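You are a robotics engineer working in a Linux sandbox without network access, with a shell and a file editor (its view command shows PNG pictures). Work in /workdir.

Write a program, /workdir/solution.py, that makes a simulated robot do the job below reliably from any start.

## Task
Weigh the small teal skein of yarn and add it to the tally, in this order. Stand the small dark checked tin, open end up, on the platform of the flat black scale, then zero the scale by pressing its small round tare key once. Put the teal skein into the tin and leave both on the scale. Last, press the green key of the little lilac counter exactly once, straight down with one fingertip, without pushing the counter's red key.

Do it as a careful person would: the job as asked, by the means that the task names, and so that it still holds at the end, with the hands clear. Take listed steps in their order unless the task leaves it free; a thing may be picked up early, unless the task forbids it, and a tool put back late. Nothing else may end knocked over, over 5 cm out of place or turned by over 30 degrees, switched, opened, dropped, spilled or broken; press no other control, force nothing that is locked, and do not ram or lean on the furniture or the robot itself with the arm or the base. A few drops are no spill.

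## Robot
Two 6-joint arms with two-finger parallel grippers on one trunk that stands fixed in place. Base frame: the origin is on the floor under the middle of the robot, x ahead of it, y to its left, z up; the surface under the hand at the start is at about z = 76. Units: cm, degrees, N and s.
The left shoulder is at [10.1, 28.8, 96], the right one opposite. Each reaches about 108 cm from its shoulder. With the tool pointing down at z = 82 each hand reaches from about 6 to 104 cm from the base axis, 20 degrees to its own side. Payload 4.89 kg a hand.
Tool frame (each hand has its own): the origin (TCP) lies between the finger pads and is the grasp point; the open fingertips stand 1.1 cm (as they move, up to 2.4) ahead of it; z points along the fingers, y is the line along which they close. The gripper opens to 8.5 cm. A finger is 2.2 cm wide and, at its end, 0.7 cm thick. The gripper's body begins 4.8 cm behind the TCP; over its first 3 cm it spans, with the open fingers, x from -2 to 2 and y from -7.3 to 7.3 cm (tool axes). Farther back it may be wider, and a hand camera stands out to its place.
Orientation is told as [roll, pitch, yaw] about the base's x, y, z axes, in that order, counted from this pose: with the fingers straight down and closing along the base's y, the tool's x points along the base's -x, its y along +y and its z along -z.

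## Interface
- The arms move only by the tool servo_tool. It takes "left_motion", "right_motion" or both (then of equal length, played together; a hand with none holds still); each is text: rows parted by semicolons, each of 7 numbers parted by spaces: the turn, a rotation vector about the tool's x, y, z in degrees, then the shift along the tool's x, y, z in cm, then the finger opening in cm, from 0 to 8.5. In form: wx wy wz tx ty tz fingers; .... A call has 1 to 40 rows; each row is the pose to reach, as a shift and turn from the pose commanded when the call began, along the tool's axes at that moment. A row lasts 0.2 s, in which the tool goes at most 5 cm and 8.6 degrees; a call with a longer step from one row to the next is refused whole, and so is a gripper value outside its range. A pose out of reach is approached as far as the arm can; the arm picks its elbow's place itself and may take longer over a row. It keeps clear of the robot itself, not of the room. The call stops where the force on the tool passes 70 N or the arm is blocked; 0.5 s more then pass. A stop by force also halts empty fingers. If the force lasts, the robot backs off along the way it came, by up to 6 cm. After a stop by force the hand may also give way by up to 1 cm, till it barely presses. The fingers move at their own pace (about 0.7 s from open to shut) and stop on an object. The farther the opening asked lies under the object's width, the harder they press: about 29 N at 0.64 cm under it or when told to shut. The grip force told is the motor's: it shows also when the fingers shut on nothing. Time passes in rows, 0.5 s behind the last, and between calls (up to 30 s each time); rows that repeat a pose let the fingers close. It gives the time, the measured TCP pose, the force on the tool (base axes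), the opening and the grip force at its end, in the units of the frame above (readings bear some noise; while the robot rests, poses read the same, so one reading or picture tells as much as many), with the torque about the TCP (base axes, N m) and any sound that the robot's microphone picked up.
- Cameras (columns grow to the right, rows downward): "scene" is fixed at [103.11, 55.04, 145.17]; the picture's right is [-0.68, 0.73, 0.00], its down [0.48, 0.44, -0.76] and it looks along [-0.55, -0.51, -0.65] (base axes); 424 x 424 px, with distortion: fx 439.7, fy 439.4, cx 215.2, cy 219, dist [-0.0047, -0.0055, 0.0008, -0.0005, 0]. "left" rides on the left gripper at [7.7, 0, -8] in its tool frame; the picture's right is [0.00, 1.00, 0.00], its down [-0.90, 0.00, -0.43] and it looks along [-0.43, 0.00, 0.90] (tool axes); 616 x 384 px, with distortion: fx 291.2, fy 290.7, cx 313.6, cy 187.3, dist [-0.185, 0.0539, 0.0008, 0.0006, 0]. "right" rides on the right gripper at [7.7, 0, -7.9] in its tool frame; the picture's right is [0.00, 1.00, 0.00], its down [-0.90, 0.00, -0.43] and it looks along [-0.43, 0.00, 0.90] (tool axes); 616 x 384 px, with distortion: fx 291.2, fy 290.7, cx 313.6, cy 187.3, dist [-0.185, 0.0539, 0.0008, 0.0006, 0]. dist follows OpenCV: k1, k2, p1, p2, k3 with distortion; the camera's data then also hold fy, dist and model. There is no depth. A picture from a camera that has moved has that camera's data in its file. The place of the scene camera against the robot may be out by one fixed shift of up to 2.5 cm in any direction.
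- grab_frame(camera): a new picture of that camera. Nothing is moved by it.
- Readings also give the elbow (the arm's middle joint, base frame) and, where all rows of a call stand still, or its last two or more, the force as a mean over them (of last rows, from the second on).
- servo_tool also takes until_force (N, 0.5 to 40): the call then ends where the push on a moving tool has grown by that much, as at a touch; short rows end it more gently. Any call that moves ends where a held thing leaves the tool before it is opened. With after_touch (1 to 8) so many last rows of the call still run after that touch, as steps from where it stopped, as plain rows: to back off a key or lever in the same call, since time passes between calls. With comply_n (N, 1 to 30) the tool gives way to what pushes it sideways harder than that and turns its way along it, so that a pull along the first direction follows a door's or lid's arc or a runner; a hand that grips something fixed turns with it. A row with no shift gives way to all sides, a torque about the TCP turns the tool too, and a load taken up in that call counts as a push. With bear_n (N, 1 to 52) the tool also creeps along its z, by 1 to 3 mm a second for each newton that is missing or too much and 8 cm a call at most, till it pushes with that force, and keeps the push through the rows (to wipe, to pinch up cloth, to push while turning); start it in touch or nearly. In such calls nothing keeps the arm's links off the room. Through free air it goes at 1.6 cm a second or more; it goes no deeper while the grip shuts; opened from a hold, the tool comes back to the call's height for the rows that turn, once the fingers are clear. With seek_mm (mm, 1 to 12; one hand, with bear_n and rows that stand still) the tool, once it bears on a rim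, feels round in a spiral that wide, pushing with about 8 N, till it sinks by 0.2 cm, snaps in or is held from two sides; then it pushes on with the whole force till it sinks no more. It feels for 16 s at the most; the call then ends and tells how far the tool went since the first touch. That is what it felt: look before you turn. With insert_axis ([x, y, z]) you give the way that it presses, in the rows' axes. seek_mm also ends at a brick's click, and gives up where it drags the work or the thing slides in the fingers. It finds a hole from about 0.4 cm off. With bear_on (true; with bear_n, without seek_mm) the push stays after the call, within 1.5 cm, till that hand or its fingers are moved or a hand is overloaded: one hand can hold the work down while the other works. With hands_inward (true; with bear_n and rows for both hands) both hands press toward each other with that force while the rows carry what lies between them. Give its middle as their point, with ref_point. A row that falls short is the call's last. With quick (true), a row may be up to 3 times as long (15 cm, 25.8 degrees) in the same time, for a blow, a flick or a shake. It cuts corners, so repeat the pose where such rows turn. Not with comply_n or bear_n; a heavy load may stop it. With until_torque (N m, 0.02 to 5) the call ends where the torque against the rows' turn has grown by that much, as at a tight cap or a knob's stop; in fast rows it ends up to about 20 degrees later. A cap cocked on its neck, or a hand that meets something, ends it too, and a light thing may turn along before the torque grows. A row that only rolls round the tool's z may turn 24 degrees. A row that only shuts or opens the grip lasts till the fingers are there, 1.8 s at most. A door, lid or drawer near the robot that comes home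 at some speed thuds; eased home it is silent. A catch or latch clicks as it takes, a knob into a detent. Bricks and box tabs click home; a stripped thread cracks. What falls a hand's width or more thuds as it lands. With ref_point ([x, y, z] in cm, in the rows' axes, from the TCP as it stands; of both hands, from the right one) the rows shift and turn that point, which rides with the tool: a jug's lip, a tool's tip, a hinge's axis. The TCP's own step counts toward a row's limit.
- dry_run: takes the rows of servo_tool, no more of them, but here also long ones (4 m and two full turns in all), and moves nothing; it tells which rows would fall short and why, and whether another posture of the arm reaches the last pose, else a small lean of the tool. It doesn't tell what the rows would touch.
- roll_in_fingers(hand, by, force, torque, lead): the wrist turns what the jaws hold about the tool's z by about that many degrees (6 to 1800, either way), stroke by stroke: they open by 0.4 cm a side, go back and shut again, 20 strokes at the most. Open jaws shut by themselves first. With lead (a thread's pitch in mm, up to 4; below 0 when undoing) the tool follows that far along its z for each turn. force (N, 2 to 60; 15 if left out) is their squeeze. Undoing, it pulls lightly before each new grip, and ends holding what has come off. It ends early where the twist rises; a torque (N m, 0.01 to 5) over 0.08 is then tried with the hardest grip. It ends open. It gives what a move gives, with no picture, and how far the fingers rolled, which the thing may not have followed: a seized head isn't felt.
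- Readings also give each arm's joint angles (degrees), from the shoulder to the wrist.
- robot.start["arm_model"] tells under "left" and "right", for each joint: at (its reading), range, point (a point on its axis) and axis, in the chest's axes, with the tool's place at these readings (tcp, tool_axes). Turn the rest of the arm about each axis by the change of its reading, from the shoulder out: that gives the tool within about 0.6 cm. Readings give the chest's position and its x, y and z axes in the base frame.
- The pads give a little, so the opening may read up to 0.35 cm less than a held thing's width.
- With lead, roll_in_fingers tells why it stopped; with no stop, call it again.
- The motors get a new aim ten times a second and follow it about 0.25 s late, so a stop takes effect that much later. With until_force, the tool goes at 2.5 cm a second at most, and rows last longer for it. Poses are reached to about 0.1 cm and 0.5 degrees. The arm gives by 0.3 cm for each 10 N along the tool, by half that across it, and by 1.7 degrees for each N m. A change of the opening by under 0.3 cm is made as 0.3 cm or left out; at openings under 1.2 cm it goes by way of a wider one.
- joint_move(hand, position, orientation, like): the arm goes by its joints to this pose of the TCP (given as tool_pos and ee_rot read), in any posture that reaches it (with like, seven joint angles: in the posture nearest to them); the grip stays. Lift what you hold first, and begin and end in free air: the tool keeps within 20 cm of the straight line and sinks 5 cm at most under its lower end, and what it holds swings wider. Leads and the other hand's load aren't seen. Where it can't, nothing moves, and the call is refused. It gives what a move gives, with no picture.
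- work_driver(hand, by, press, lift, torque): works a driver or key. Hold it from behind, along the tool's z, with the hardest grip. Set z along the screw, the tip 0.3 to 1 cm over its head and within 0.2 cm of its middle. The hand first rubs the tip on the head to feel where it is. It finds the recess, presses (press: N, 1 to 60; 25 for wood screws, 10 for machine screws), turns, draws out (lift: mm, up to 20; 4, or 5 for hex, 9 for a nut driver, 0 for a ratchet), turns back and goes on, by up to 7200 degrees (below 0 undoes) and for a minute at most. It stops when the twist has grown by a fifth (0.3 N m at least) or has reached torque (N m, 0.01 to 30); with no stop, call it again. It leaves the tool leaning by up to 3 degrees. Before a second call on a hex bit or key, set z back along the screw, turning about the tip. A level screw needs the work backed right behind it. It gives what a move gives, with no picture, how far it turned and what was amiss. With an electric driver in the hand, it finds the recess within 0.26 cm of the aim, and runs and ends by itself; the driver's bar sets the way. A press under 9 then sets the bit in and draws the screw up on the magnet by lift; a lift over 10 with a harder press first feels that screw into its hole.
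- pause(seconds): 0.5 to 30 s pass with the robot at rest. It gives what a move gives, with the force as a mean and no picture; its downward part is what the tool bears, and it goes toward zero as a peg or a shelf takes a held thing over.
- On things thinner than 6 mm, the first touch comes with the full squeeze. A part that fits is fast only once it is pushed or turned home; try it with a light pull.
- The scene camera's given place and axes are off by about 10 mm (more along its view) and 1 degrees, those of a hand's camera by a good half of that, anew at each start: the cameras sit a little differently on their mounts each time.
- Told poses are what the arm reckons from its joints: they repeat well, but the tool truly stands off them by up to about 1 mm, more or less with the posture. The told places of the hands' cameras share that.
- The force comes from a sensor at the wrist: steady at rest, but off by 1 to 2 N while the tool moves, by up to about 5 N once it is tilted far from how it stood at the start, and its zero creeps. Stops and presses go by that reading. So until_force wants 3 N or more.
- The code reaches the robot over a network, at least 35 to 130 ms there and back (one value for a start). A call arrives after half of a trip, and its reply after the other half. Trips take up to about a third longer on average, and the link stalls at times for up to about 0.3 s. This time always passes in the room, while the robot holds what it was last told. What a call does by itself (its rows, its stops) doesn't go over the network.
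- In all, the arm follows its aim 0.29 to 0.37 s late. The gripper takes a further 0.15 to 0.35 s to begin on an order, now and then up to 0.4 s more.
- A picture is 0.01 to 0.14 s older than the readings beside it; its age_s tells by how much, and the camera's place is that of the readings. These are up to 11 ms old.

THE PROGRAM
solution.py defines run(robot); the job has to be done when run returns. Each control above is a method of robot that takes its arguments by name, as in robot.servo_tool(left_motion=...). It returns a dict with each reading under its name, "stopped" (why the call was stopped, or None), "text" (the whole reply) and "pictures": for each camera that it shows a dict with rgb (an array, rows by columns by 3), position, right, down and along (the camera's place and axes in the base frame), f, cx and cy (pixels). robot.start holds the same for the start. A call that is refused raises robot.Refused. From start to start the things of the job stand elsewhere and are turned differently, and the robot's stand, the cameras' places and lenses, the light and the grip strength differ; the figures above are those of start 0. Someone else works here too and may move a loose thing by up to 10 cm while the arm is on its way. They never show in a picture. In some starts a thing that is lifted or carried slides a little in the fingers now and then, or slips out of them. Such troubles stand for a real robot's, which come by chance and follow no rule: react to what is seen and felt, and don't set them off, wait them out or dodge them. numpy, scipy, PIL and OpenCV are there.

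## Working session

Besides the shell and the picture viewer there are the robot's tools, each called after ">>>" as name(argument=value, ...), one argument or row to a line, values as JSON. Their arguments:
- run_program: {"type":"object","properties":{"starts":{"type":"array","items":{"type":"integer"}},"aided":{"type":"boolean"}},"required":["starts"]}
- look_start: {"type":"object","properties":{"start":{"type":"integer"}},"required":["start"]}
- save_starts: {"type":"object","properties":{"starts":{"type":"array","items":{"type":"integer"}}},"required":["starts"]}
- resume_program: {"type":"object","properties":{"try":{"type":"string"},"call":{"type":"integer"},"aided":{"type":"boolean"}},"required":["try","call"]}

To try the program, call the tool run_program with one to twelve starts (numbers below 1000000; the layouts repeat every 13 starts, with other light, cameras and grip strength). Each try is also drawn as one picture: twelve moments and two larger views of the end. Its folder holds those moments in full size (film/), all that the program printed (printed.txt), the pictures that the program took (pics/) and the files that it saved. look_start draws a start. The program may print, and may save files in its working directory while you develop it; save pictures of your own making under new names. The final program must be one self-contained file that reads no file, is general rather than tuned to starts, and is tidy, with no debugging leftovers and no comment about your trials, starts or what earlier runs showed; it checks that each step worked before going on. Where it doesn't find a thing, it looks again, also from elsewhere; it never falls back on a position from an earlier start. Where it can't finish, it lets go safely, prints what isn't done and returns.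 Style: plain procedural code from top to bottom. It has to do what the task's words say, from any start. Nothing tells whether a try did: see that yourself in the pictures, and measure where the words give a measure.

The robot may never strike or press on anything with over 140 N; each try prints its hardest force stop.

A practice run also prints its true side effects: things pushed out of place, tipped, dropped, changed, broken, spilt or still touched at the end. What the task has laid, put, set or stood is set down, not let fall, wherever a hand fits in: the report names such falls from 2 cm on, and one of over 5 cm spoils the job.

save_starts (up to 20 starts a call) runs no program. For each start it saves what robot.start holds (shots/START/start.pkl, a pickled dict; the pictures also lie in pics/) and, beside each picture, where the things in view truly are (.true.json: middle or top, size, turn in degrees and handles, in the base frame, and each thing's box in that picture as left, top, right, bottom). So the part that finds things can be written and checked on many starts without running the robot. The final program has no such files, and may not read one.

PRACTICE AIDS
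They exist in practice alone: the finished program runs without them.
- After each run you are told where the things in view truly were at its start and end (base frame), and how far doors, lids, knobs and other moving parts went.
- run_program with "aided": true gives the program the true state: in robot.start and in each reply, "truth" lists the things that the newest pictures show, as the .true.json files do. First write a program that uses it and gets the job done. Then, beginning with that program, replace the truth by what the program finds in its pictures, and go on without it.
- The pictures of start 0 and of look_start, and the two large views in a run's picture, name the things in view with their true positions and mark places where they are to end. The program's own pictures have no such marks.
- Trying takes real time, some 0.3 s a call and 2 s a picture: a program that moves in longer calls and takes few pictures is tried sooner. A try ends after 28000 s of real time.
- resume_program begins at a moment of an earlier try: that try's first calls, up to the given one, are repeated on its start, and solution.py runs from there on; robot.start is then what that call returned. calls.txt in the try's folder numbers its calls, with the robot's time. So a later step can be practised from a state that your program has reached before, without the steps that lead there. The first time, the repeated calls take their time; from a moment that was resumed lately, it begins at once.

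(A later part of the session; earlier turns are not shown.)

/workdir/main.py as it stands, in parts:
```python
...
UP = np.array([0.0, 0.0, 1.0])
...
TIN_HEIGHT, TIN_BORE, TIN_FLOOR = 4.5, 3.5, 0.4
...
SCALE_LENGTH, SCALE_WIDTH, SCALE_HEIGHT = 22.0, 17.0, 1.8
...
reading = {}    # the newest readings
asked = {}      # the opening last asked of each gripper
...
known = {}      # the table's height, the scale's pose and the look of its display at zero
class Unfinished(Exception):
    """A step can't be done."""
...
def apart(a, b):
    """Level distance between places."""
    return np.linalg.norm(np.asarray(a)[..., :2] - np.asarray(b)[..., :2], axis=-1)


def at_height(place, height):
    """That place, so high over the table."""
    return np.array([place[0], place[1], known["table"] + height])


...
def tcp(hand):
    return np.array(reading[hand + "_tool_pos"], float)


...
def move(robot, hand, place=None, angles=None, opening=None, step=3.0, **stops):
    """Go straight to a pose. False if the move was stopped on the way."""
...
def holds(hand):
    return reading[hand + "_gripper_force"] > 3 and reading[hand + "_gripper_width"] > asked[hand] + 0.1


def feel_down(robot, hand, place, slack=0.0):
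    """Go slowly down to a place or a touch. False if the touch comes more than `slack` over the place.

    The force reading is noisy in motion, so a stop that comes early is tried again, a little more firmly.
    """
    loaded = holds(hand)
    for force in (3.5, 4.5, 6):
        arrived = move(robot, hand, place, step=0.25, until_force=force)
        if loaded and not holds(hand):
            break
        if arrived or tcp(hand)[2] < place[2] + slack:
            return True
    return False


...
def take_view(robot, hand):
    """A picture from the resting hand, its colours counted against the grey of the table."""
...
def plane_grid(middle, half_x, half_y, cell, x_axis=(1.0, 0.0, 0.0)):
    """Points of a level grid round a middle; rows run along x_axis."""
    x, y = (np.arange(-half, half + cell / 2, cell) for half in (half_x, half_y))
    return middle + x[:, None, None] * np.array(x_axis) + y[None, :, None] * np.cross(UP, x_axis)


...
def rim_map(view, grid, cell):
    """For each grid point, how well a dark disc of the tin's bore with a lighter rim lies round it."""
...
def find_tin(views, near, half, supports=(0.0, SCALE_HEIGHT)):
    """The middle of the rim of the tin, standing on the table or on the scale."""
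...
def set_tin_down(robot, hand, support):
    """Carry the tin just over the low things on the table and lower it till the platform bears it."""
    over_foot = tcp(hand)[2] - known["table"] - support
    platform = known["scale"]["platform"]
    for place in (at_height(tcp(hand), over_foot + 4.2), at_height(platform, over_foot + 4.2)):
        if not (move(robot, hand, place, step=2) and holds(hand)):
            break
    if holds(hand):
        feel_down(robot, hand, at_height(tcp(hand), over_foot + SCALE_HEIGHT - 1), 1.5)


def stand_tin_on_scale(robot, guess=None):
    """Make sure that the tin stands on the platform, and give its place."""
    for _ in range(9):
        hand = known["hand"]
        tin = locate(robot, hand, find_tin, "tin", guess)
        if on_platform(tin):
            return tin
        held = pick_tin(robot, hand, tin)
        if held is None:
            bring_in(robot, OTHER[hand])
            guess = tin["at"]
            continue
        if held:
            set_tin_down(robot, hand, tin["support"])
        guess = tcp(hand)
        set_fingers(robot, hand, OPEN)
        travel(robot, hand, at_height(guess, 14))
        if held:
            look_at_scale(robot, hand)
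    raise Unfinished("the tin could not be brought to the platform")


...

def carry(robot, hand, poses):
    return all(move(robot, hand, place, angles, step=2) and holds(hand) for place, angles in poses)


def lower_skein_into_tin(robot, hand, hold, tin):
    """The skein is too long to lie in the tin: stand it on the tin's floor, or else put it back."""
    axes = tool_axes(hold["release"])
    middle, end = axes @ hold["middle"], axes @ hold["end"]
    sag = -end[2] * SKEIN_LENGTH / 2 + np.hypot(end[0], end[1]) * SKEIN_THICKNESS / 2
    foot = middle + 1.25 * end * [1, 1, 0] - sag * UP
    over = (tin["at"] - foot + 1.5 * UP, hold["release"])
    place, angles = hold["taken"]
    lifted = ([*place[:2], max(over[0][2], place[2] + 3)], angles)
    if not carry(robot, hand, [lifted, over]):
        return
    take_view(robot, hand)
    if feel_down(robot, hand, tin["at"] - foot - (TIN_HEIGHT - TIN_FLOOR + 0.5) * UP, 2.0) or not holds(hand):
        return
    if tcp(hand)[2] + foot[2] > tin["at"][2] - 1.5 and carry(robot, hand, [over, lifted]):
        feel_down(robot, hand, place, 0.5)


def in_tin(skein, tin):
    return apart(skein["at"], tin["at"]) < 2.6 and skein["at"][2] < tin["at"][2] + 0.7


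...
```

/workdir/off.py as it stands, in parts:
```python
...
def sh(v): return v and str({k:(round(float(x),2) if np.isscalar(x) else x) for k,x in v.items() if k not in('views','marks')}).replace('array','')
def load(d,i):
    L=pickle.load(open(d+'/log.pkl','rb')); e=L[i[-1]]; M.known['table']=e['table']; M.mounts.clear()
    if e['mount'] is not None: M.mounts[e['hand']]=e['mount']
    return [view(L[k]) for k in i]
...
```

View /workdir/v/log.png

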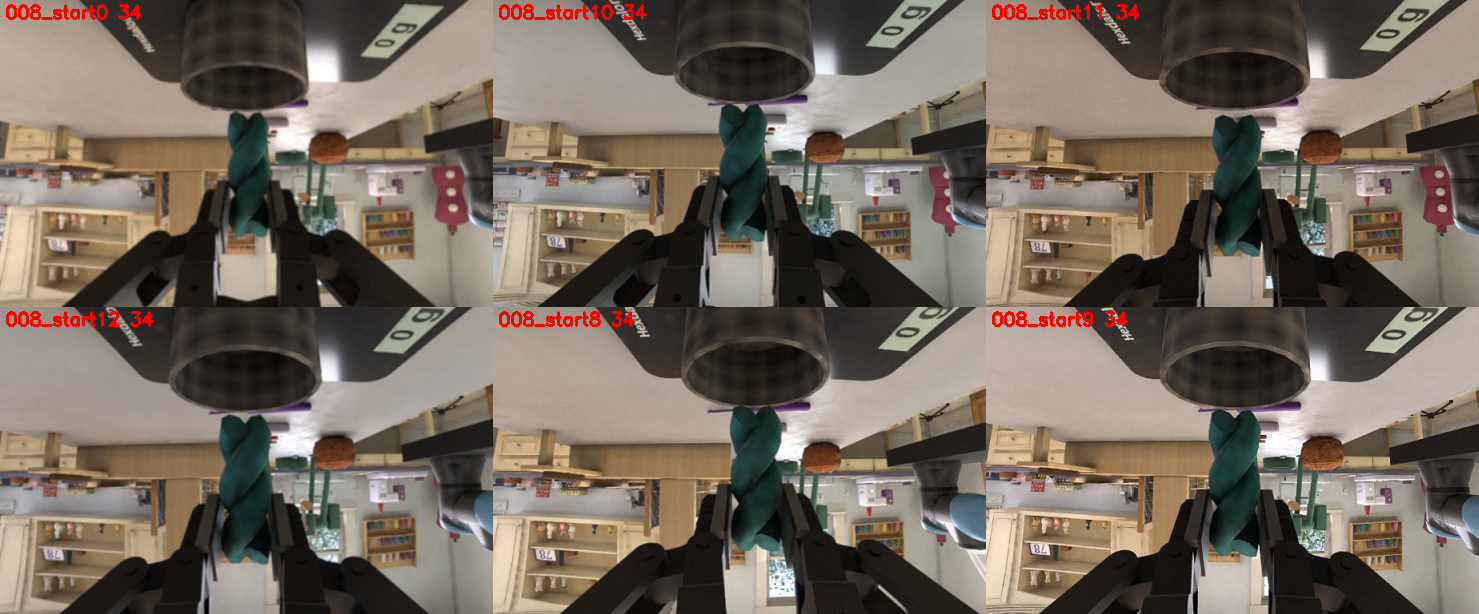

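```bash
cd /workdir && cat > t1.py <<'E'
from off import *
for d in sorted(glob.glob('runs/008*')):
    L=pickle.load(open(d+'/log.pkl','rb'))
    i=[k for k,e in enumerate(L) if e['tag']=='lower_skein_into_tin'][0]
    v=load(d,[i]); T=L[i]['truth']; c=np.array(T['pin tin']['centre'])
    M.known['scale']={'at':c-[10.4,0,2.2],'back':np.array([1.,0,0])}
    g=M.plane_grid(M.at_height(c,6.3),8,8,.06); m=M.rim_map(v[0],g,.06)
    print(d,c,sh(M.find_tin(v,c,8,[1.8])),m.max(),g[np.unravel_index(m.argmax(),m.shape)], 'far max',m[M.apart(g,c)>1.5].max(),T['mini skein']['centre'],T['mini skein']['tilt'])
E
python t1.py
```

```text
runs/008_start0 [76.8 -3.9 80. ] {'score': 0.68, 'at': ([76.84, -4.04, 82.32]), 'support': 1.8} 0.6791408 [76.84 -4.04 82.32] far max 0.22975132 [76.6, -3.8, 87.2] 85
runs/008_start10 [ 76.7 -10.8  80. ] {'score': 0.66, 'at': ([ 76.68, -10.76,  82.27]), 'support': 1.8} 0.6626884 [ 76.68 -10.76  82.27] far max 0.19410628 [76.7, -10.6, 87.4] 82
runs/008_start11 [71.6 -1.6 80. ] {'score': 0.68, 'at': ([71.64, -1.62, 82.37]), 'support': 1.8} 0.6837774 [71.64 -1.62 82.37] far max 0.18994668 [71.5, -1.1, 87.4] 82
runs/008_start12 [ 71.7 -11.5  80. ] {'score': 0.68, 'at': ([ 71.74, -11.34,  82.33]), 'support': 1.8} 0.6804887 [ 71.74 -11.34  82.33] far max 0.20235756 [71.8, -11.4, 87.4] 82
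runs/008_start8 [ 71.9 -16.4  80. ] {'score': 0.6, 'at': ([ 71.82, -16.48,  82.25]), 'support': 1.8} 0.60173786 [ 71.82 -16.48  82.25] far max 0.19914308 [71.9, -16.3, 87.3] 82
runs/008_start9 [ 71.8 -11.5  80. ] {'score': 0.68, 'at': ([ 71.72, -11.4 ,  82.26]), 'support': 1.8} 0.67528224 [ 71.72 -11.4   82.26] far max 0.21149598 [71.8, -11.4, 87.3] 84
```

```bash
cd /workdir && cat > ed.py <<'E'
s=open('main.py').read()
def rep(a,b):
    global s
    assert s.count(a)==1,(s.count(a),a)
    s=s.replace(a,b)
def fn(start,end,new):
    global s
    i=s.index(start); s=s[:i]+new+s[s.index(end,i):]
def save(*extra):
    compile(s,'main','exec'); open('main.py','w').write(s)
    open('solution.py','w').write(s+open('dev.py').read()+''.join(open(e).read() for e in extra))
E
python - <<'E'
from ed import *
fn('''    if not carry(robot, hand, [lifted, over]):''','def in_tin','''    if not carry(robot, hand, [lifted, over]):
        return
    seen = find_tin([take_view(robot, hand)], tin["at"], 8, [tin["support"]])
    if seen and apart(seen["at"], tin["at"]) < 1:
        feel_down(robot, hand, tin["at"] - foot - (TIN_HEIGHT - TIN_FLOOR + 0.5) * UP, 1.5)
    outside = tcp(hand)[2] + foot[2] > tin["at"][2] - 2
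    if outside and holds(hand) and carry(robot, hand, [over, lifted]):
        feel_down(robot, hand, place, 0.5)


''')
fn('def carry(','def lower_skein','')
rep('''def feel_down(''','''def carry(robot, hand, poses):
    """Take a held thing through these poses. False if it slips out on the way."""
    for place, angles in poses:
        arrived = move(robot, hand, place, angles, step=2)
        if not holds(hand):
            return False
        if not arrived:
            raise Unfinished(f"the {hand} arm met something while carrying: {reading['stopped']}")
    return True


def feel_down(''')
fn('''    platform = known["scale"]["platform"]
    for place in''','def stand_tin_on_scale','''    way = [(at_height(place, over_foot + 4.2), None) for place in (tcp(hand), known["scale"]["platform"])]
    if carry(robot, hand, way):
        feel_down(robot, hand, at_height(tcp(hand), over_foot + SCALE_HEIGHT - 1), 1.5)


''')
rep('''    return reading[hand + "_gripper_force"] > 3 and reading[hand + "_gripper_width"] > asked[hand] + 0.1
''','''    if "left the tool" in (reading.get("stopped") or ""):
        return False
    return reading[hand + "_gripper_force"] > 3 and reading[hand + "_gripper_width"] > asked[hand] + 0.1
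''')
save()
E
```

```text
(no output)
```

>>> run_program(
  starts=[101,102,103,104,105,106,107,108,109,110,111,112],
  aided=true,
)

```text
start 101: the program ran to its end; ended at 299 s after 242 calls; force stops 0; side effects: none; picture: runs/009_start101/film.png
truly, at the start (base frame, cm): pin tin middle [50.7, 9.1, 78.2], turned -89.0 degrees; yarn scale pan top [76.8, -10.7, 77.8], turned -90.0 degrees; yarn scale tare button middle [66.4, -16.2, 77.9], slid to -0.0 (shut 0.0, open 0.2); mini skein middle [60.9, 13.4, 77.6], turned 68.0 degrees; pin tin top [50.7, 9.1, 76.4], turned -89.0 degrees; count key middle [72.2, 23.1, 78.6], slid to -0.0 (shut 0.0, open 0.3); zero key middle [72.2, 19.3, 78.6], slid to -0.0 (shut 0.0, open 0.3); knitting mill crank middle [63.0, 40.8, 93.7], turned to 0.0 degrees (shut 0.0, open 360.0); needle ring middle [63.0, 57.0, 100.0], turned to 0.0 degrees (shut 0.0, open 360.0); yarn ball middle [57.0, 35.0, 79.9], turned -145.0 degrees; winder core middle [55.5, -30.5, 79.2], turned to 0.0 degrees (shut 0.0, open 360.0); ball winder crank middle [49.4, -41.0, 83.2], turned to 0.0 degrees (shut 0.0, open 360.0); row counter middle [73.3, 21.3, 77.1], turned -90.0 degrees; back shaft knob middle [91.8, 52.0, 90.6], slid to -0.0 (shut 0.0, open 3.5); front shaft knob middle [95.2, 50.6, 90.6], slid to -0.0 (shut 0.0, open 3.5); yarn scale middle [75.0, -10.7, 76.9], turned -90.0 degrees
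truly, at the end (base frame, cm): pin tin middle [76.9, -10.6, 80.0], turned -87.0 degrees; yarn scale pan top [76.8, -10.7, 77.8], turned -90.0 degrees; yarn scale tare button middle [66.4, -16.2, 77.9], slid to -0.0 (shut 0.0, open 0.2); mini skein middle [76.9, -10.9, 81.6], turned -105.0 degrees; pin tin top [76.9, -10.6, 78.2], turned -87.0 degrees; count key middle [72.2, 23.1, 78.6], slid to -0.0 (shut 0.0, open 0.3); zero key middle [72.2, 19.3, 78.6], slid to -0.0 (shut 0.0, open 0.3); knitting mill crank middle [63.0, 40.8, 93.7], turned to 0.0 degrees (shut 0.0, open 360.0); row counter middle [73.3, 21.3, 77.1], turned -90.0 degrees; crochet hook middle [75.3, 9.3, 76.5], turned -80.0 degrees; yarn ball middle [57.0, 35.0, 79.9], turned -145.0 degrees; ball winder crank middle [49.4, -41.0, 83.2], turned to 0.0 degrees (shut 0.0, open 360.0); back shaft knob middle [91.8, 52.0, 90.6], slid to -0.0 (shut 0.0, open 3.5); front shaft knob middle [95.2, 50.6, 90.6], slid to -0.0 (shut 0.0, open 3.5); winder core middle [55.5, -30.5, 79.2], turned to 0.0 degrees (shut 0.0, open 360.0); yarn scale middle [75.0, -10.7, 76.9], turned -90.0 degrees
truly, parts that move: yarn scale tare button slides from 0 (shut) to 2 (open) mm: -0 at the start, -0 to 2 on the way, -0 at the end; count key slides from 0 (shut) to 3 (open) mm: -0 at the start, -0 to 3 on the way, -0 at the end; zero key slides from 0 (shut) to 3 (open) mm: -0 at the start, -0 to -0 on the way, -0 at the end; knitting mill crank turns from 0 (shut) to 360 (open) degrees: 0 at the start, 0 to 0 on the way, 0 at the end; needle ring turns from 0 (shut) to 360 (open) degrees: 0 at the start, 0 to 0 on the way, 0 at the end; winder core turns from 0 (shut) to 360 (open) degrees: 0 at the start, 0 to 0 on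 the way, 0 at the end; ball winder crank turns from 0 (shut) to 360 (open) degrees: 0 at the start, 0 to 0 on the way, 0 at the end; back shaft knob slides from 0 (shut) to 35 (open) mm: -0 at the start, -0 to -0 on the way, -0 at the end
Done: the skein is weighed in the tin and counted.

start 102: the program ran to its end; ended at 271 s after 222 calls; force stops 0; side effects: none; picture: runs/009_start102/film.png
truly, at the start (base frame, cm): pin tin middle [47.1, 22.2, 78.2], turned -158.0 degrees; yarn scale pan top [71.8, -1.5, 77.8], turned -90.0 degrees; yarn scale tare button middle [61.4, -7.0, 77.9], slid to -0.0 (shut 0.0, open 0.2); mini skein middle [48.7, 9.3, 77.6], turned -171.0 degrees; pin tin top [47.1, 22.2, 76.4], turned -158.0 degrees; count key middle [67.2, 32.3, 78.6], slid to -0.0 (shut 0.0, open 0.3); zero key middle [67.2, 28.5, 78.6], slid to -0.0 (shut 0.0, open 0.3); knitting mill crank middle [58.0, 45.8, 93.7], turned to 0.0 degrees (shut 0.0, open 360.0); winder core middle [50.5, -25.5, 79.2], turned to 0.0 degrees (shut 0.0, open 360.0); yarn scale middle [70.0, -1.5, 76.9], turned -90.0 degrees; needle ring middle [58.0, 62.0, 100.0], turned to 0.0 degrees (shut 0.0, open 360.0); yarn ball middle [52.0, 40.0, 79.9], turned -145.0 degrees; ball winder crank middle [44.4, -36.0, 83.2], turned to 0.0 degrees (shut 0.0, open 360.0); row counter middle [68.3, 30.5, 77.1], turned -90.0 degrees; crochet hook middle [70.3, 18.5, 76.5], turned -80.0 degrees; carder crank middle [95.0, -17.9, 87.0], turned to 0.0 degrees (shut 0.0, open 360.0)
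truly, at the end (base frame, cm): pin tin middle [71.9, -1.4, 80.0], turned -155.0 degrees; yarn scale pan top [71.8, -1.5, 77.8], turned -90.0 degrees; yarn scale tare button middle [61.4, -7.0, 77.9], slid to -0.0 (shut 0.0, open 0.2); mini skein middle [71.9, -1.7, 81.6], turned 93.0 degrees; pin tin top [71.9, -1.4, 78.2], turned -155.0 degrees; count key middle [67.2, 32.3, 78.6], slid to -0.0 (shut 0.0, open 0.3); zero key middle [67.2, 28.5, 78.6], slid to -0.0 (shut 0.0, open 0.3); knitting mill crank middle [58.0, 45.8, 93.7], turned to 0.0 degrees (shut 0.0, open 360.0); row counter middle [68.3, 30.5, 77.1], turned -90.0 degrees; yarn ball middle [52.0, 40.0, 79.9], turned -145.0 degrees; crochet hook middle [70.3, 18.5, 76.5], turned -80.0 degrees; needle ring middle [58.0, 62.0, 100.0], turned to 0.0 degrees (shut 0.0, open 360.0); ball winder crank middle [44.4, -36.0, 83.2], turned to 0.0 degrees (shut 0.0, open 360.0); back shaft knob middle [86.8, 61.2, 90.6], slid to -0.0 (shut 0.0, open 3.5); front shaft knob middle [90.2, 59.8, 90.6], slid to -0.0 (shut 0.0, open 3.5); winder core middle [50.5, -25.5, 79.2], turned to 0.0 degrees (shut 0.0, open 360.0)
truly, parts that move: yarn scale tare button slides from 0 (shut) to 2 (open) mm: -0 at the start, -0 to 2 on the way, -0 at the end; count key slides from 0 (shut) to 3 (open) mm: -0 at the start, -0 to 3 on the way, -0 at the end; zero key slides from 0 (shut) to 3 (open) mm: -0 at the start, -0 to -0 on the way, -0 at the end; knitting mill crank turns from 0 (shut) to 360 (open) degrees: 0 at the start, 0 to 0 on the way, 0 at the end; winder core turns from 0 (shut) to 360 (open) degrees: 0 at the start, 0 to 0 on the way, 0 at the end; needle ring turns from 0 (shut) to 360 (open) degrees: 0 at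 the start, 0 to 0 on the way, 0 at the end; ball winder crank turns from 0 (shut) to 360 (open) degrees: 0 at the start, 0 to 0 on the way, 0 at the end; carder crank turns from 0 (shut) to 360 (open) degrees: 0 at the start, 0 to 0 on the way, 0 at the end
Done: the skein is weighed in the tin and counted.

start 103: the program ran to its end; ended at 296 s after 239 calls; force stops 0; side effects: none; picture: runs/009_start103/film.png
truly, at the start (base frame, cm): pin tin middle [47.6, 14.4, 78.2], turned 100.0 degrees; yarn scale pan top [71.8, -11.4, 77.8], turned -90.0 degrees; yarn scale tare button middle [61.4, -16.9, 77.9], slid to -0.0 (shut 0.0, open 0.2); mini skein middle [53.6, 5.5, 77.6], turned -28.0 degrees; pin tin top [47.6, 14.4, 76.4], turned 100.0 degrees; count key middle [67.2, 22.4, 78.6], slid to -0.0 (shut 0.0, open 0.3); zero key middle [67.2, 18.6, 78.6], slid to -0.0 (shut 0.0, open 0.3); knitting mill crank middle [58.0, 35.8, 93.7], turned to 0.0 degrees (shut 0.0, open 360.0); needle ring middle [58.0, 52.0, 100.0], turned to 0.0 degrees (shut 0.0, open 360.0); carder crank middle [95.0, -27.9, 87.0], turned to 0.0 degrees (shut 0.0, open 360.0); winder core middle [50.5, -35.5, 79.2], turned to 0.0 degrees (shut 0.0, open 360.0); yarn ball middle [52.0, 30.0, 79.9], turned -145.0 degrees; yarn scale middle [70.0, -11.4, 76.9], turned -90.0 degrees; row counter middle [68.3, 20.6, 77.1], turned -90.0 degrees; crochet hook middle [70.3, 8.6, 76.5], turned -80.0 degrees; back shaft knob middle [86.8, 51.3, 90.6], slid to -0.0 (shut 0.0, open 3.5)
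truly, at the end (base frame, cm): pin tin middle [71.6, -11.3, 80.0], turned 101.0 degrees; yarn scale pan top [71.8, -11.4, 77.8], turned -90.0 degrees; yarn scale tare button middle [61.4, -16.9, 77.9], slid to -0.0 (shut 0.0, open 0.2); mini skein middle [71.5, -11.3, 81.6], turned 11.0 degrees; pin tin top [71.6, -11.3, 78.2], turned 101.0 degrees; count key middle [67.2, 22.4, 78.6], slid to -0.0 (shut 0.0, open 0.3); zero key middle [67.2, 18.6, 78.6], slid to -0.0 (shut 0.0, open 0.3); knitting mill crank middle [58.0, 35.8, 93.7], turned to 0.0 degrees (shut 0.0, open 360.0); row counter middle [68.3, 20.6, 77.1], turned -90.0 degrees; yarn ball middle [52.0, 30.0, 79.9], turned -145.0 degrees; crochet hook middle [70.3, 8.6, 76.5], turned -80.0 degrees; needle ring middle [58.0, 52.0, 100.0], turned to 0.0 degrees (shut 0.0, open 360.0); ball winder crank middle [44.4, -46.0, 83.2], turned to 0.0 degrees (shut 0.0, open 360.0); back shaft knob middle [86.8, 51.3, 90.6], slid to -0.0 (shut 0.0, open 3.5); winder core middle [50.5, -35.5, 79.2], turned to 0.0 degrees (shut 0.0, open 360.0); front shaft knob middle [90.2, 49.9, 90.6], slid to -0.0 (shut 0.0, open 3.5)
truly, parts that move: yarn scale tare button slides from 0 (shut) to 2 (open) mm: -0 at the start, -0 to 2 on the way, -0 at the end; count key slides from 0 (shut) to 3 (open) mm: -0 at the start, -0 to 3 on the way, -0 at the end; zero key slides from 0 (shut) to 3 (open) mm: -0 at the start, -0 to -0 on the way, -0 at the end; knitting mill crank turns from 0 (shut) to 360 (open) degrees: 0 at the start, 0 to 0 on the way, 0 at the end; needle ring turns from 0 (shut) to 360 (open) degrees: 0 at the start, 0 to 0 on the way, 0 at the end; carder crank turns from 0 (shut) to 360 (open) degrees: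 0 at the start, 0 to 0 on the way, 0 at the end; winder core turns from 0 (shut) to 360 (open) degrees: 0 at the start, 0 to 0 on the way, 0 at the end; back shaft knob slides from 0 (shut) to 35 (open) mm: -0 at the start, -0 to -0 on the way, -0 at the end
Done: the skein is weighed in the tin and counted.

start 104: the program ran to its end; ended at 275 s after 222 calls; force stops 0; side effects: none; picture: runs/009_start104/film.png
truly, at the start (base frame, cm): pin tin middle [53.9, 21.1, 78.2], turned 11.0 degrees; yarn scale pan top [76.8, -3.9, 77.8], turned -90.0 degrees; yarn scale tare button middle [66.4, -9.4, 77.9], slid to -0.0 (shut 0.0, open 0.2); mini skein middle [54.3, 8.7, 77.6], turned -13.0 degrees; pin tin top [53.9, 21.1, 76.4], turned 11.0 degrees; count key middle [72.2, 29.9, 78.6], slid to -0.0 (shut 0.0, open 0.3); zero key middle [72.2, 26.1, 78.6], slid to -0.0 (shut 0.0, open 0.3); knitting mill crank middle [63.0, 45.8, 93.7], turned to 0.0 degrees (shut 0.0, open 360.0); yarn ball middle [57.0, 40.0, 79.9], turned -145.0 degrees; winder core middle [55.5, -25.5, 79.2], turned to 0.0 degrees (shut 0.0, open 360.0); ball winder crank middle [49.4, -36.0, 83.2], turned to 0.0 degrees (shut 0.0, open 360.0); row counter middle [73.3, 28.1, 77.1], turned -90.0 degrees; needle ring middle [63.0, 62.0, 100.0], turned to 0.0 degrees (shut 0.0, open 360.0); crochet hook middle [75.3, 16.1, 76.5], turned -80.0 degrees; yarn scale middle [75.0, -3.9, 76.9], turned -90.0 degrees
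truly, at the end (base frame, cm): pin tin middle [76.7, -3.8, 80.0], turned 11.0 degrees; yarn scale pan top [76.8, -3.9, 77.8], turned -90.0 degrees; yarn scale tare button middle [66.4, -9.4, 77.9], slid to -0.0 (shut 0.0, open 0.2); mini skein middle [76.6, -4.1, 81.6], turned 68.0 degrees; pin tin top [76.7, -3.8, 78.2], turned 11.0 degrees; count key middle [72.2, 29.9, 78.6], slid to -0.0 (shut 0.0, open 0.3); zero key middle [72.2, 26.1, 78.6], slid to -0.0 (shut 0.0, open 0.3); row counter middle [73.3, 28.1, 77.1], turned -90.0 degrees; yarn ball middle [57.0, 40.0, 79.9], turned -145.0 degrees; crochet hook middle [75.3, 16.1, 76.5], turned -80.0 degrees; ball winder crank middle [49.4, -36.0, 83.2], turned to 0.0 degrees (shut 0.0, open 360.0); needle ring middle [63.0, 62.0, 100.0], turned to 0.0 degrees (shut 0.0, open 360.0); back shaft knob middle [91.8, 58.8, 90.6], slid to -0.0 (shut 0.0, open 3.5); front shaft knob middle [95.2, 57.4, 90.6], slid to -0.0 (shut 0.0, open 3.5); winder core middle [55.5, -25.5, 79.2], turned to 0.0 degrees (shut 0.0, open 360.0); yarn scale middle [75.0, -3.9, 76.9], turned -90.0 degrees
truly, parts that move: yarn scale tare button slides from 0 (shut) to 2 (open) mm: -0 at the start, -0 to 2 on the way, -0 at the end; count key slides from 0 (shut) to 3 (open) mm: -0 at the start, -0 to 2.9 on the way, -0 at the end; zero key slides from 0 (shut) to 3 (open) mm: -0 at the start, -0 to -0 on the way, -0 at the end; knitting mill crank turns from 0 (shut) to 360 (open) degrees: 0 at the start, 0 to 0 on the way, 0 at the end; winder core turns from 0 (shut) to 360 (open) degrees: 0 at the start, 0 to 0 on the way, 0 at the end; ball winder crank turns from 0 (shut) to 360 (open) degrees: 0 at the start, 0 to 0 on the way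, 0 at the end; needle ring turns from 0 (shut) to 360 (open) degrees: 0 at the start, 0 to 0 on the way, 0 at the end; carder crank turns from 0 (shut) to 360 (open) degrees: 0 at the start, 0 to 0 on the way, 0 at the end
Done: the skein is weighed in the tin and counted.

start 105: the program ran to its end; ended at 268 s after 223 calls; force stops 0; side effects: none; picture: runs/009_start105/film.png
truly, at the start (base frame, cm): pin tin middle [50.8, 16.8, 78.2], turned -122.0 degrees; yarn scale pan top [66.8, -10.1, 77.8], turned -90.0 degrees; yarn scale tare button middle [56.4, -15.6, 77.9], slid to -0.0 (shut 0.0, open 0.2); mini skein middle [41.4, 2.2, 77.6], turned -176.0 degrees; pin tin top [50.8, 16.8, 76.4], turned -122.0 degrees; count key middle [62.2, 23.7, 78.6], slid to -0.0 (shut 0.0, open 0.3); zero key middle [62.2, 19.9, 78.6], slid to -0.0 (shut 0.0, open 0.3); knitting mill crank middle [53.0, 40.8, 93.7], turned to 0.0 degrees (shut 0.0, open 360.0); needle ring middle [53.0, 57.0, 100.0], turned to 0.0 degrees (shut 0.0, open 360.0); winder core middle [45.5, -30.5, 79.2], turned to 0.0 degrees (shut 0.0, open 360.0); back shaft knob middle [81.8, 52.6, 90.6], slid to -0.0 (shut 0.0, open 3.5); yarn scale middle [65.0, -10.1, 76.9], turned -90.0 degrees; front shaft knob middle [85.2, 51.2, 90.6], slid to -0.0 (shut 0.0, open 3.5); ball winder crank middle [39.4, -41.0, 83.2], turned to 0.0 degrees (shut 0.0, open 360.0); yarn ball middle [47.0, 35.0, 79.9], turned -145.0 degrees; row counter middle [63.3, 21.9, 77.1], turned -90.0 degrees
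truly, at the end (base frame, cm): pin tin middle [66.9, -10.0, 80.0], turned -122.0 degrees; yarn scale pan top [66.8, -10.1, 77.8], turned -90.0 degrees; yarn scale tare button middle [56.4, -15.6, 77.9], slid to -0.0 (shut 0.0, open 0.2); mini skein middle [66.9, -10.1, 81.6], turned 101.0 degrees; pin tin top [66.9, -10.0, 78.2], turned -122.0 degrees; count key middle [62.2, 23.7, 78.6], slid to -0.0 (shut 0.0, open 0.3); zero key middle [62.2, 19.9, 78.6], slid to -0.0 (shut 0.0, open 0.3); knitting mill crank middle [53.0, 40.8, 93.7], turned to 0.0 degrees (shut 0.0, open 360.0); row counter middle [63.3, 21.9, 77.1], turned -90.0 degrees; crochet hook middle [65.3, 9.9, 76.5], turned -80.0 degrees; yarn ball middle [47.0, 35.0, 79.9], turned -145.0 degrees; ball winder crank middle [39.4, -41.0, 83.2], turned to 0.0 degrees (shut 0.0, open 360.0); needle ring middle [53.0, 57.0, 100.0], turned to 0.0 degrees (shut 0.0, open 360.0); back shaft knob middle [81.8, 52.6, 90.6], slid to -0.0 (shut 0.0, open 3.5); winder core middle [45.5, -30.5, 79.2], turned to 0.0 degrees (shut 0.0, open 360.0); front shaft knob middle [85.2, 51.2, 90.6], slid to -0.0 (shut 0.0, open 3.5)
truly, parts that move: yarn scale tare button slides from 0 (shut) to 2 (open) mm: -0 at the start, -0 to 2 on the way, -0 at the end; count key slides from 0 (shut) to 3 (open) mm: -0 at the start, -0 to 3 on the way, -0 at the end; zero key slides from 0 (shut) to 3 (open) mm: -0 at the start, -0 to -0 on the way, -0 at the end; knitting mill crank turns from 0 (shut) to 360 (open) degrees: 0 at the start, 0 to 0 on the way, 0 at the end; needle ring turns from 0 (shut) to 360 (open) degrees: 0 at the start, 0 to 0 on the way, 0 at the end; winder core turns from 0 (shut) to 360 (open) degrees: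 0 at the start, 0 to 0 on the way, 0 at the end; back shaft knob slides from 0 (shut) to 35 (open) mm: -0 at the start, -0 to -0 on the way, -0 at the end; front shaft knob slides from 0 (shut) to 35 (open) mm: -0 at the start, -0 to -0 on the way, -0 at the end
Done: the skein is weighed in the tin and counted.

start 106: the program ran to its end; ended at 258 s after 221 calls; force stops 0; side effects: none; picture: runs/009_start106/film.png
truly, at the start (base frame, cm): pin tin middle [54.3, 27.0, 78.2], turned -87.0 degrees; yarn scale pan top [71.8, -1.1, 77.8], turned -90.0 degrees; yarn scale tare button middle [61.4, -6.6, 77.9], slid to -0.0 (shut 0.0, open 0.2); mini skein middle [46.1, 1.3, 77.6], turned 55.0 degrees; pin tin top [54.3, 27.0, 76.4], turned -87.0 degrees; count key middle [67.2, 32.7, 78.6], slid to -0.0 (shut 0.0, open 0.3); zero key middle [67.2, 28.9, 78.6], slid to -0.0 (shut 0.0, open 0.3); knitting mill crank middle [58.0, 45.9, 93.7], turned to 0.0 degrees (shut 0.0, open 360.0); needle ring middle [58.0, 62.0, 100.0], turned to 0.0 degrees (shut 0.0, open 360.0); yarn ball middle [52.0, 40.0, 79.9], turned -145.0 degrees; row counter middle [68.2, 30.9, 77.1], turned -90.0 degrees; back shaft knob middle [86.8, 61.6, 90.6], slid to -0.0 (shut 0.0, open 3.5); winder core middle [50.5, -25.5, 79.2], turned to 0.0 degrees (shut 0.0, open 360.0); front shaft knob middle [90.2, 60.2, 90.6], slid to -0.0 (shut 0.0, open 3.5); crochet hook middle [70.3, 19.0, 76.5], turned -80.0 degrees; ball winder crank middle [44.4, -36.0, 83.2], turned to 0.0 degrees (shut 0.0, open 360.0)
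truly, at the end (base frame, cm): pin tin middle [71.8, -1.1, 80.0], turned -87.0 degrees; yarn scale pan top [71.8, -1.1, 77.8], turned -90.0 degrees; yarn scale tare button middle [61.4, -6.6, 77.9], slid to -0.0 (shut 0.0, open 0.2); mini skein middle [71.9, -1.4, 81.6], turned -76.0 degrees; pin tin top [71.8, -1.1, 78.2], turned -87.0 degrees; count key middle [67.2, 32.7, 78.6], slid to -0.0 (shut 0.0, open 0.3); zero key middle [67.2, 28.9, 78.6], slid to -0.0 (shut 0.0, open 0.3); knitting mill crank middle [58.0, 45.9, 93.7], turned to 0.0 degrees (shut 0.0, open 360.0); row counter middle [68.3, 30.9, 77.1], turned -90.0 degrees; yarn ball middle [52.0, 40.0, 79.9], turned -145.0 degrees; crochet hook middle [70.3, 19.0, 76.5], turned -80.0 degrees; needle ring middle [58.0, 62.0, 100.0], turned to 0.0 degrees (shut 0.0, open 360.0); ball winder crank middle [44.4, -36.0, 83.2], turned to 0.0 degrees (shut 0.0, open 360.0); back shaft knob middle [86.8, 61.6, 90.6], slid to -0.0 (shut 0.0, open 3.5); front shaft knob middle [90.2, 60.2, 90.6], slid to -0.0 (shut 0.0, open 3.5); winder core middle [50.5, -25.5, 79.2], turned to 0.0 degrees (shut 0.0, open 360.0)
truly, parts that move: yarn scale tare button slides from 0 (shut) to 2 (open) mm: -0 at the start, -0 to 2 on the way, -0 at the end; count key slides from 0 (shut) to 3 (open) mm: -0 at the start, -0 to 2.7 on the way, -0 at the end; zero key slides from 0 (shut) to 3 (open) mm: -0 at the start, -0 to -0 on the way, -0 at the end; knitting mill crank turns from 0 (shut) to 360 (open) degrees: 0 at the start, 0 to 0 on the way, 0 at the end; needle ring turns from 0 (shut) to 360 (open) degrees: 0 at the start, 0 to 0 on the way, 0 at the end; back shaft knob slides from 0 (shut) to 35 (open) mm: -0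 at the start, -0 to -0 on the way, -0 at the end; winder core turns from 0 (shut) to 360 (open) degrees: 0 at the start, 0 to 0 on the way, 0 at the end; front shaft knob slides from 0 (shut) to 35 (open) mm: -0 at the start, -0 to -0 on the way, -0 at the end
Done: the skein is weighed in the tin and counted.

start 107: the program ran to its end; ended at 277 s after 223 calls; force stops 0; side effects: none; picture: runs/009_start107/film.png
truly, at the start (base frame, cm): pin tin middle [44.3, 17.7, 78.2], turned -73.0 degrees; yarn scale pan top [66.8, -5.9, 77.8], turned -90.0 degrees; yarn scale tare button middle [56.4, -11.4, 77.9], slid to -0.0 (shut 0.0, open 0.2); mini skein middle [42.9, 4.6, 77.6], turned 8.0 degrees; count key middle [62.2, 27.9, 78.6], slid to -0.0 (shut 0.0, open 0.3); zero key middle [62.2, 24.1, 78.6], slid to -0.0 (shut 0.0, open 0.3); knitting mill crank middle [53.0, 40.8, 93.7], turned to 0.0 degrees (shut 0.0, open 360.0); needle ring middle [53.0, 57.0, 100.0], turned to 0.0 degrees (shut 0.0, open 360.0); winder core middle [45.5, -30.5, 79.2], turned to 0.0 degrees (shut 0.0, open 360.0); back shaft knob middle [81.8, 56.8, 90.6], slid to -0.0 (shut 0.0, open 3.5); yarn scale middle [65.0, -5.9, 76.9], turned -90.0 degrees; front shaft knob middle [85.2, 55.4, 90.6], slid to -0.0 (shut 0.0, open 3.5); yarn ball middle [47.0, 35.0, 79.9], turned -145.0 degrees; carder crank middle [90.0, -22.9, 87.0], turned to 0.0 degrees (shut 0.0, open 360.0); loom beater middle [92.0, 56.1, 92.4], turned to 0.0 degrees (shut 0.0, open 32.0); row counter middle [63.3, 26.1, 77.1], turned -90.0 degrees
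truly, at the end (base frame, cm): pin tin middle [67.0, -5.8, 80.0], turned -73.0 degrees; yarn scale pan top [66.8, -5.9, 77.8], turned -90.0 degrees; yarn scale tare button middle [56.4, -11.4, 77.9], slid to -0.0 (shut 0.0, open 0.2); mini skein middle [66.9, -6.0, 81.6], turned -69.0 degrees; pin tin top [67.0, -5.8, 78.2], turned -73.0 degrees; count key middle [62.2, 27.9, 78.6], slid to -0.0 (shut 0.0, open 0.3); zero key middle [62.2, 24.1, 78.6], slid to -0.0 (shut 0.0, open 0.3); knitting mill crank middle [53.0, 40.8, 93.7], turned to 0.0 degrees (shut 0.0, open 360.0); row counter middle [63.3, 26.1, 77.1], turned -90.0 degrees; yarn ball middle [47.0, 35.0, 79.9], turned -145.0 degrees; crochet hook middle [65.3, 14.1, 76.5], turned -80.0 degrees; needle ring middle [53.0, 57.0, 100.0], turned to 0.0 degrees (shut 0.0, open 360.0); ball winder crank middle [39.4, -41.0, 83.2], turned to 0.0 degrees (shut 0.0, open 360.0); back shaft knob middle [81.8, 56.8, 90.6], slid to -0.0 (shut 0.0, open 3.5); winder core middle [45.5, -30.5, 79.2], turned to 0.0 degrees (shut 0.0, open 360.0); front shaft knob middle [85.2, 55.4, 90.6], slid to -0.0 (shut 0.0, open 3.5)
truly, parts that move: yarn scale tare button slides from 0 (shut) to 2 (open) mm: -0 at the start, -0 to 2 on the way, -0 at the end; count key slides from 0 (shut) to 3 (open) mm: -0 at the start, -0 to 3 on the way, -0 at the end; zero key slides from 0 (shut) to 3 (open) mm: -0 at the start, -0 to -0 on the way, -0 at the end; knitting mill crank turns from 0 (shut) to 360 (open) degrees: 0 at the start, 0 to 0 on the way, 0 at the end; needle ring turns from 0 (shut) to 360 (open) degrees: 0 at the start, 0 to 0 on the way, 0 at the end; winder core turns from 0 (shut) to 360 (open) degrees: 0 at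 the start, 0 to 0 on the way, 0 at the end; back shaft knob slides from 0 (shut) to 35 (open) mm: -0 at the start, -0 to -0 on the way, -0 at the end; front shaft knob slides from 0 (shut) to 35 (open) mm: -0 at the start, -0 to -0 on the way, -0 at the end
Done: the skein is weighed in the tin and counted.

start 108: the program ran to its end; ended at 269 s after 222 calls; force stops 0; side effects: none; picture: runs/009_start108/film.png
truly, at the start (base frame, cm): pin tin middle [61.5, 21.9, 78.2], turned 80.0 degrees; yarn scale pan top [76.8, 0.1, 77.8], turned -90.0 degrees; yarn scale tare button middle [66.4, -5.4, 77.9], slid to -0.0 (shut 0.0, open 0.2); mini skein middle [51.2, 14.4, 77.6], turned -122.0 degrees; pin tin top [61.5, 21.9, 76.4], turned 80.0 degrees; count key middle [72.2, 33.9, 78.6], slid to -0.0 (shut 0.0, open 0.3); zero key middle [72.2, 30.1, 78.6], slid to -0.0 (shut 0.0, open 0.3); knitting mill crank middle [63.0, 45.9, 93.7], turned to 0.0 degrees (shut 0.0, open 360.0); yarn ball middle [57.0, 40.0, 79.9], turned -145.0 degrees; needle ring middle [63.0, 62.0, 100.0], turned to 0.0 degrees (shut 0.0, open 360.0); row counter middle [73.2, 32.1, 77.1], turned -90.0 degrees; crochet hook middle [75.3, 20.2, 76.5], turned -80.0 degrees; winder core middle [55.5, -25.5, 79.2], turned to 0.0 degrees (shut 0.0, open 360.0); ball winder crank middle [49.4, -36.0, 83.2], turned to 0.0 degrees (shut 0.0, open 360.0); yarn scale middle [75.0, 0.1, 76.9], turned -90.0 degrees
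truly, at the end (base frame, cm): pin tin middle [76.7, 0.0, 80.0], turned 80.0 degrees; yarn scale pan top [76.8, 0.1, 77.8], turned -90.0 degrees; yarn scale tare button middle [66.4, -5.4, 77.9], slid to -0.0 (shut 0.0, open 0.2); mini skein middle [76.6, -0.3, 81.6], turned 77.0 degrees; pin tin top [76.7, 0.0, 78.2], turned 80.0 degrees; count key middle [72.2, 33.9, 78.6], slid to -0.0 (shut 0.0, open 0.3); zero key middle [72.2, 30.1, 78.6], slid to -0.0 (shut 0.0, open 0.3); knitting mill crank middle [63.0, 45.9, 93.7], turned to 0.0 degrees (shut 0.0, open 360.0); row counter middle [73.3, 32.1, 77.1], turned -90.0 degrees; yarn ball middle [57.0, 40.0, 79.9], turned -145.0 degrees; crochet hook middle [75.3, 20.2, 76.5], turned -80.0 degrees; needle ring middle [63.0, 62.0, 100.0], turned to 0.0 degrees (shut 0.0, open 360.0); ball winder crank middle [49.4, -36.0, 83.2], turned to 0.0 degrees (shut 0.0, open 360.0); back shaft knob middle [91.8, 62.8, 90.6], slid to -0.0 (shut 0.0, open 3.5); front shaft knob middle [95.2, 61.4, 90.6], slid to -0.0 (shut 0.0, open 3.5); winder core middle [55.5, -25.5, 79.2], turned to 0.0 degrees (shut 0.0, open 360.0)
truly, parts that move: yarn scale tare button slides from 0 (shut) to 2 (open) mm: -0 at the start, -0 to 2 on the way, -0 at the end; count key slides from 0 (shut) to 3 (open) mm: -0 at the start, -0 to 3 on the way, -0 at the end; zero key slides from 0 (shut) to 3 (open) mm: -0 at the start, -0 to -0 on the way, -0 at the end; knitting mill crank turns from 0 (shut) to 360 (open) degrees: 0 at the start, 0 to 0 on the way, 0 at the end; needle ring turns from 0 (shut) to 360 (open) degrees: 0 at the start, 0 to 0 on the way, 0 at the end; winder core turns from 0 (shut) to 360 (open) degrees: 0 at the start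, 0 to 0 on the way, 0 at the end; ball winder crank turns from 0 (shut) to 360 (open) degrees: 0 at the start, 0 to 0 on the way, 0 at the end; carder crank turns from 0 (shut) to 360 (open) degrees: 0 at the start, 0 to 0 on the way, 0 at the end
Done: the skein is weighed in the tin and counted.

start 109: the program ran to its end; ended at 268 s after 219 calls; force stops 0; side effects: none; picture: runs/009_start109/film.png
truly, at the start (base frame, cm): pin tin middle [48.5, 14.8, 78.2], turned -54.0 degrees; yarn scale pan top [71.8, -11.7, 77.8], turned -90.0 degrees; yarn scale tare button middle [61.4, -17.2, 77.9], slid to -0.0 (shut 0.0, open 0.2); mini skein middle [65.8, 1.1, 77.6], turned -167.0 degrees; pin tin top [48.5, 14.8, 76.4], turned -54.0 degrees; count key middle [67.2, 22.1, 78.6], slid to -0.0 (shut 0.0, open 0.3); zero key middle [67.2, 18.3, 78.6], slid to -0.0 (shut 0.0, open 0.3); knitting mill crank middle [58.0, 40.9, 93.7], turned to 0.0 degrees (shut 0.0, open 360.0); yarn ball middle [52.0, 35.0, 79.9], turned -145.0 degrees; row counter middle [68.2, 20.3, 77.1], turned -90.0 degrees; crochet hook middle [70.3, 8.4, 76.5], turned -80.0 degrees; winder core middle [50.5, -30.5, 79.2], turned to 0.0 degrees (shut 0.0, open 360.0); ball winder crank middle [44.4, -41.0, 83.2], turned to 0.0 degrees (shut 0.0, open 360.0); yarn scale middle [70.0, -11.7, 76.9], turned -90.0 degrees; back shaft knob middle [86.8, 51.0, 90.6], slid to -0.0 (shut 0.0, open 3.5); front shaft knob middle [90.2, 49.6, 90.6], slid to -0.0 (shut 0.0, open 3.5)
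truly, at the end (base frame, cm): pin tin middle [71.7, -11.6, 80.0], turned -54.0 degrees; yarn scale pan top [71.8, -11.7, 77.8], turned -90.0 degrees; yarn scale tare button middle [61.4, -17.2, 77.9], slid to -0.0 (shut 0.0, open 0.2); mini skein middle [71.7, -11.7, 81.6], turned 105.0 degrees; pin tin top [71.7, -11.6, 78.2], turned -54.0 degrees; count key middle [67.2, 22.1, 78.6], slid to -0.0 (shut 0.0, open 0.3); zero key middle [67.2, 18.3, 78.6], slid to -0.0 (shut 0.0, open 0.3); knitting mill crank middle [58.0, 40.9, 93.7], turned to 0.0 degrees (shut 0.0, open 360.0); row counter middle [68.3, 20.3, 77.1], turned -90.0 degrees; crochet hook middle [70.3, 8.4, 76.5], turned -80.0 degrees; yarn ball middle [52.0, 35.0, 79.9], turned -145.0 degrees; ball winder crank middle [44.4, -41.0, 83.2], turned to 0.0 degrees (shut 0.0, open 360.0); back shaft knob middle [86.8, 51.0, 90.6], slid to -0.0 (shut 0.0, open 3.5); winder core middle [50.5, -30.5, 79.2], turned to 0.0 degrees (shut 0.0, open 360.0); front shaft knob middle [90.2, 49.6, 90.6], slid to -0.0 (shut 0.0, open 3.5); yarn scale middle [70.0, -11.7, 76.9], turned -90.0 degrees
truly, parts that move: yarn scale tare button slides from 0 (shut) to 2 (open) mm: -0 at the start, -0 to 2 on the way, -0 at the end; count key slides from 0 (shut) to 3 (open) mm: -0 at the start, -0 to 3 on the way, -0 at the end; zero key slides from 0 (shut) to 3 (open) mm: -0 at the start, -0 to -0 on the way, -0 at the end; knitting mill crank turns from 0 (shut) to 360 (open) degrees: 0 at the start, 0 to 0 on the way, 0 at the end; winder core turns from 0 (shut) to 360 (open) degrees: 0 at the start, 0 to 0 on the way, 0 at the end; ball winder crank turns from 0 (shut) to 360 (open) degrees: 0 at the start, 0 to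 0 on the way, 0 at the end; back shaft knob slides from 0 (shut) to 35 (open) mm: -0 at the start, -0 to -0 on the way, -0 at the end; front shaft knob slides from 0 (shut) to 35 (open) mm: -0 at the start, -0 to -0 on the way, -0 at the end
Done: the skein is weighed in the tin and counted.

start 110: the program ran to its end; ended at 274 s after 237 calls; force stops 0; side effects: none; picture: runs/009_start110/film.png
truly, at the start (base frame, cm): pin tin middle [51.7, 13.7, 78.2], turned -33.0 degrees; yarn scale pan top [71.8, -6.0, 77.8], turned -90.0 degrees; yarn scale tare button middle [61.4, -11.5, 77.9], slid to -0.0 (shut 0.0, open 0.2); mini skein middle [50.0, -6.5, 77.6], turned 161.0 degrees; pin tin top [51.7, 13.7, 76.4], turned -33.0 degrees; count key middle [67.2, 27.8, 78.6], slid to -0.0 (shut 0.0, open 0.3); zero key middle [67.2, 24.0, 78.6], slid to -0.0 (shut 0.0, open 0.3); knitting mill crank middle [58.0, 40.8, 93.7], turned to 0.0 degrees (shut 0.0, open 360.0); needle ring middle [58.0, 57.0, 100.0], turned to 0.0 degrees (shut 0.0, open 360.0); yarn ball middle [52.0, 35.0, 79.9], turned -145.0 degrees; winder core middle [50.5, -30.5, 79.2], turned to 0.0 degrees (shut 0.0, open 360.0); row counter middle [68.3, 26.0, 77.1], turned -90.0 degrees; back shaft knob middle [86.8, 56.7, 90.6], slid to -0.0 (shut 0.0, open 3.5); yarn scale middle [70.0, -6.0, 76.9], turned -90.0 degrees; front shaft knob middle [90.2, 55.3, 90.6], slid to -0.0 (shut 0.0, open 3.5); ball winder crank middle [44.4, -41.0, 83.2], turned to 0.0 degrees (shut 0.0, open 360.0)
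truly, at the end (base frame, cm): pin tin middle [71.6, -6.1, 80.0], turned -30.0 degrees; yarn scale pan top [71.8, -6.0, 77.8], turned -90.0 degrees; yarn scale tare button middle [61.4, -11.5, 77.9], slid to -0.0 (shut 0.0, open 0.2); mini skein middle [71.6, -6.5, 81.6], turned -91.0 degrees; pin tin top [71.6, -6.1, 78.2], turned -30.0 degrees; count key middle [67.2, 27.8, 78.6], slid to -0.0 (shut 0.0, open 0.3); zero key middle [67.2, 24.0, 78.6], slid to -0.0 (shut 0.0, open 0.3); knitting mill crank middle [58.0, 40.8, 93.7], turned to 0.0 degrees (shut 0.0, open 360.0); row counter middle [68.3, 26.0, 77.1], turned -90.0 degrees; yarn ball middle [52.0, 35.0, 79.9], turned -145.0 degrees; crochet hook middle [70.3, 14.0, 76.5], turned -80.0 degrees; ball winder crank middle [44.4, -41.0, 83.2], turned to 0.0 degrees (shut 0.0, open 360.0); back shaft knob middle [86.8, 56.7, 90.6], slid to -0.0 (shut 0.0, open 3.5); front shaft knob middle [90.2, 55.3, 90.6], slid to -0.0 (shut 0.0, open 3.5); winder core middle [50.5, -30.5, 79.2], turned to 0.0 degrees (shut 0.0, open 360.0); yarn scale middle [70.0, -6.0, 76.9], turned -90.0 degrees
truly, parts that move: yarn scale tare button slides from 0 (shut) to 2 (open) mm: -0 at the start, -0 to 2 on the way, -0 at the end; count key slides from 0 (shut) to 3 (open) mm: -0 at the start, -0 to 3 on the way, -0 at the end; zero key slides from 0 (shut) to 3 (open) mm: -0 at the start, -0 to -0 on the way, -0 at the end; knitting mill crank turns from 0 (shut) to 360 (open) degrees: 0 at the start, 0 to 0 on the way, 0 at the end; needle ring turns from 0 (shut) to 360 (open) degrees: 0 at the start, 0 to 0 on the way, 0 at the end; winder core turns from 0 (shut) to 360 (open) degrees: 0 at the start, 0 to 0 on the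 way, 0 at the end; back shaft knob slides from 0 (shut) to 35 (open) mm: -0 at the start, -0 to -0 on the way, -0 at the end; front shaft knob slides from 0 (shut) to 35 (open) mm: -0 at the start, -0 to -0 on the way, -0 at the end
Done: the skein is weighed in the tin and counted.

start 111: the program ran to its end; ended at 277 s after 234 calls; force stops 0; side effects: none; picture: runs/009_start111/film.png
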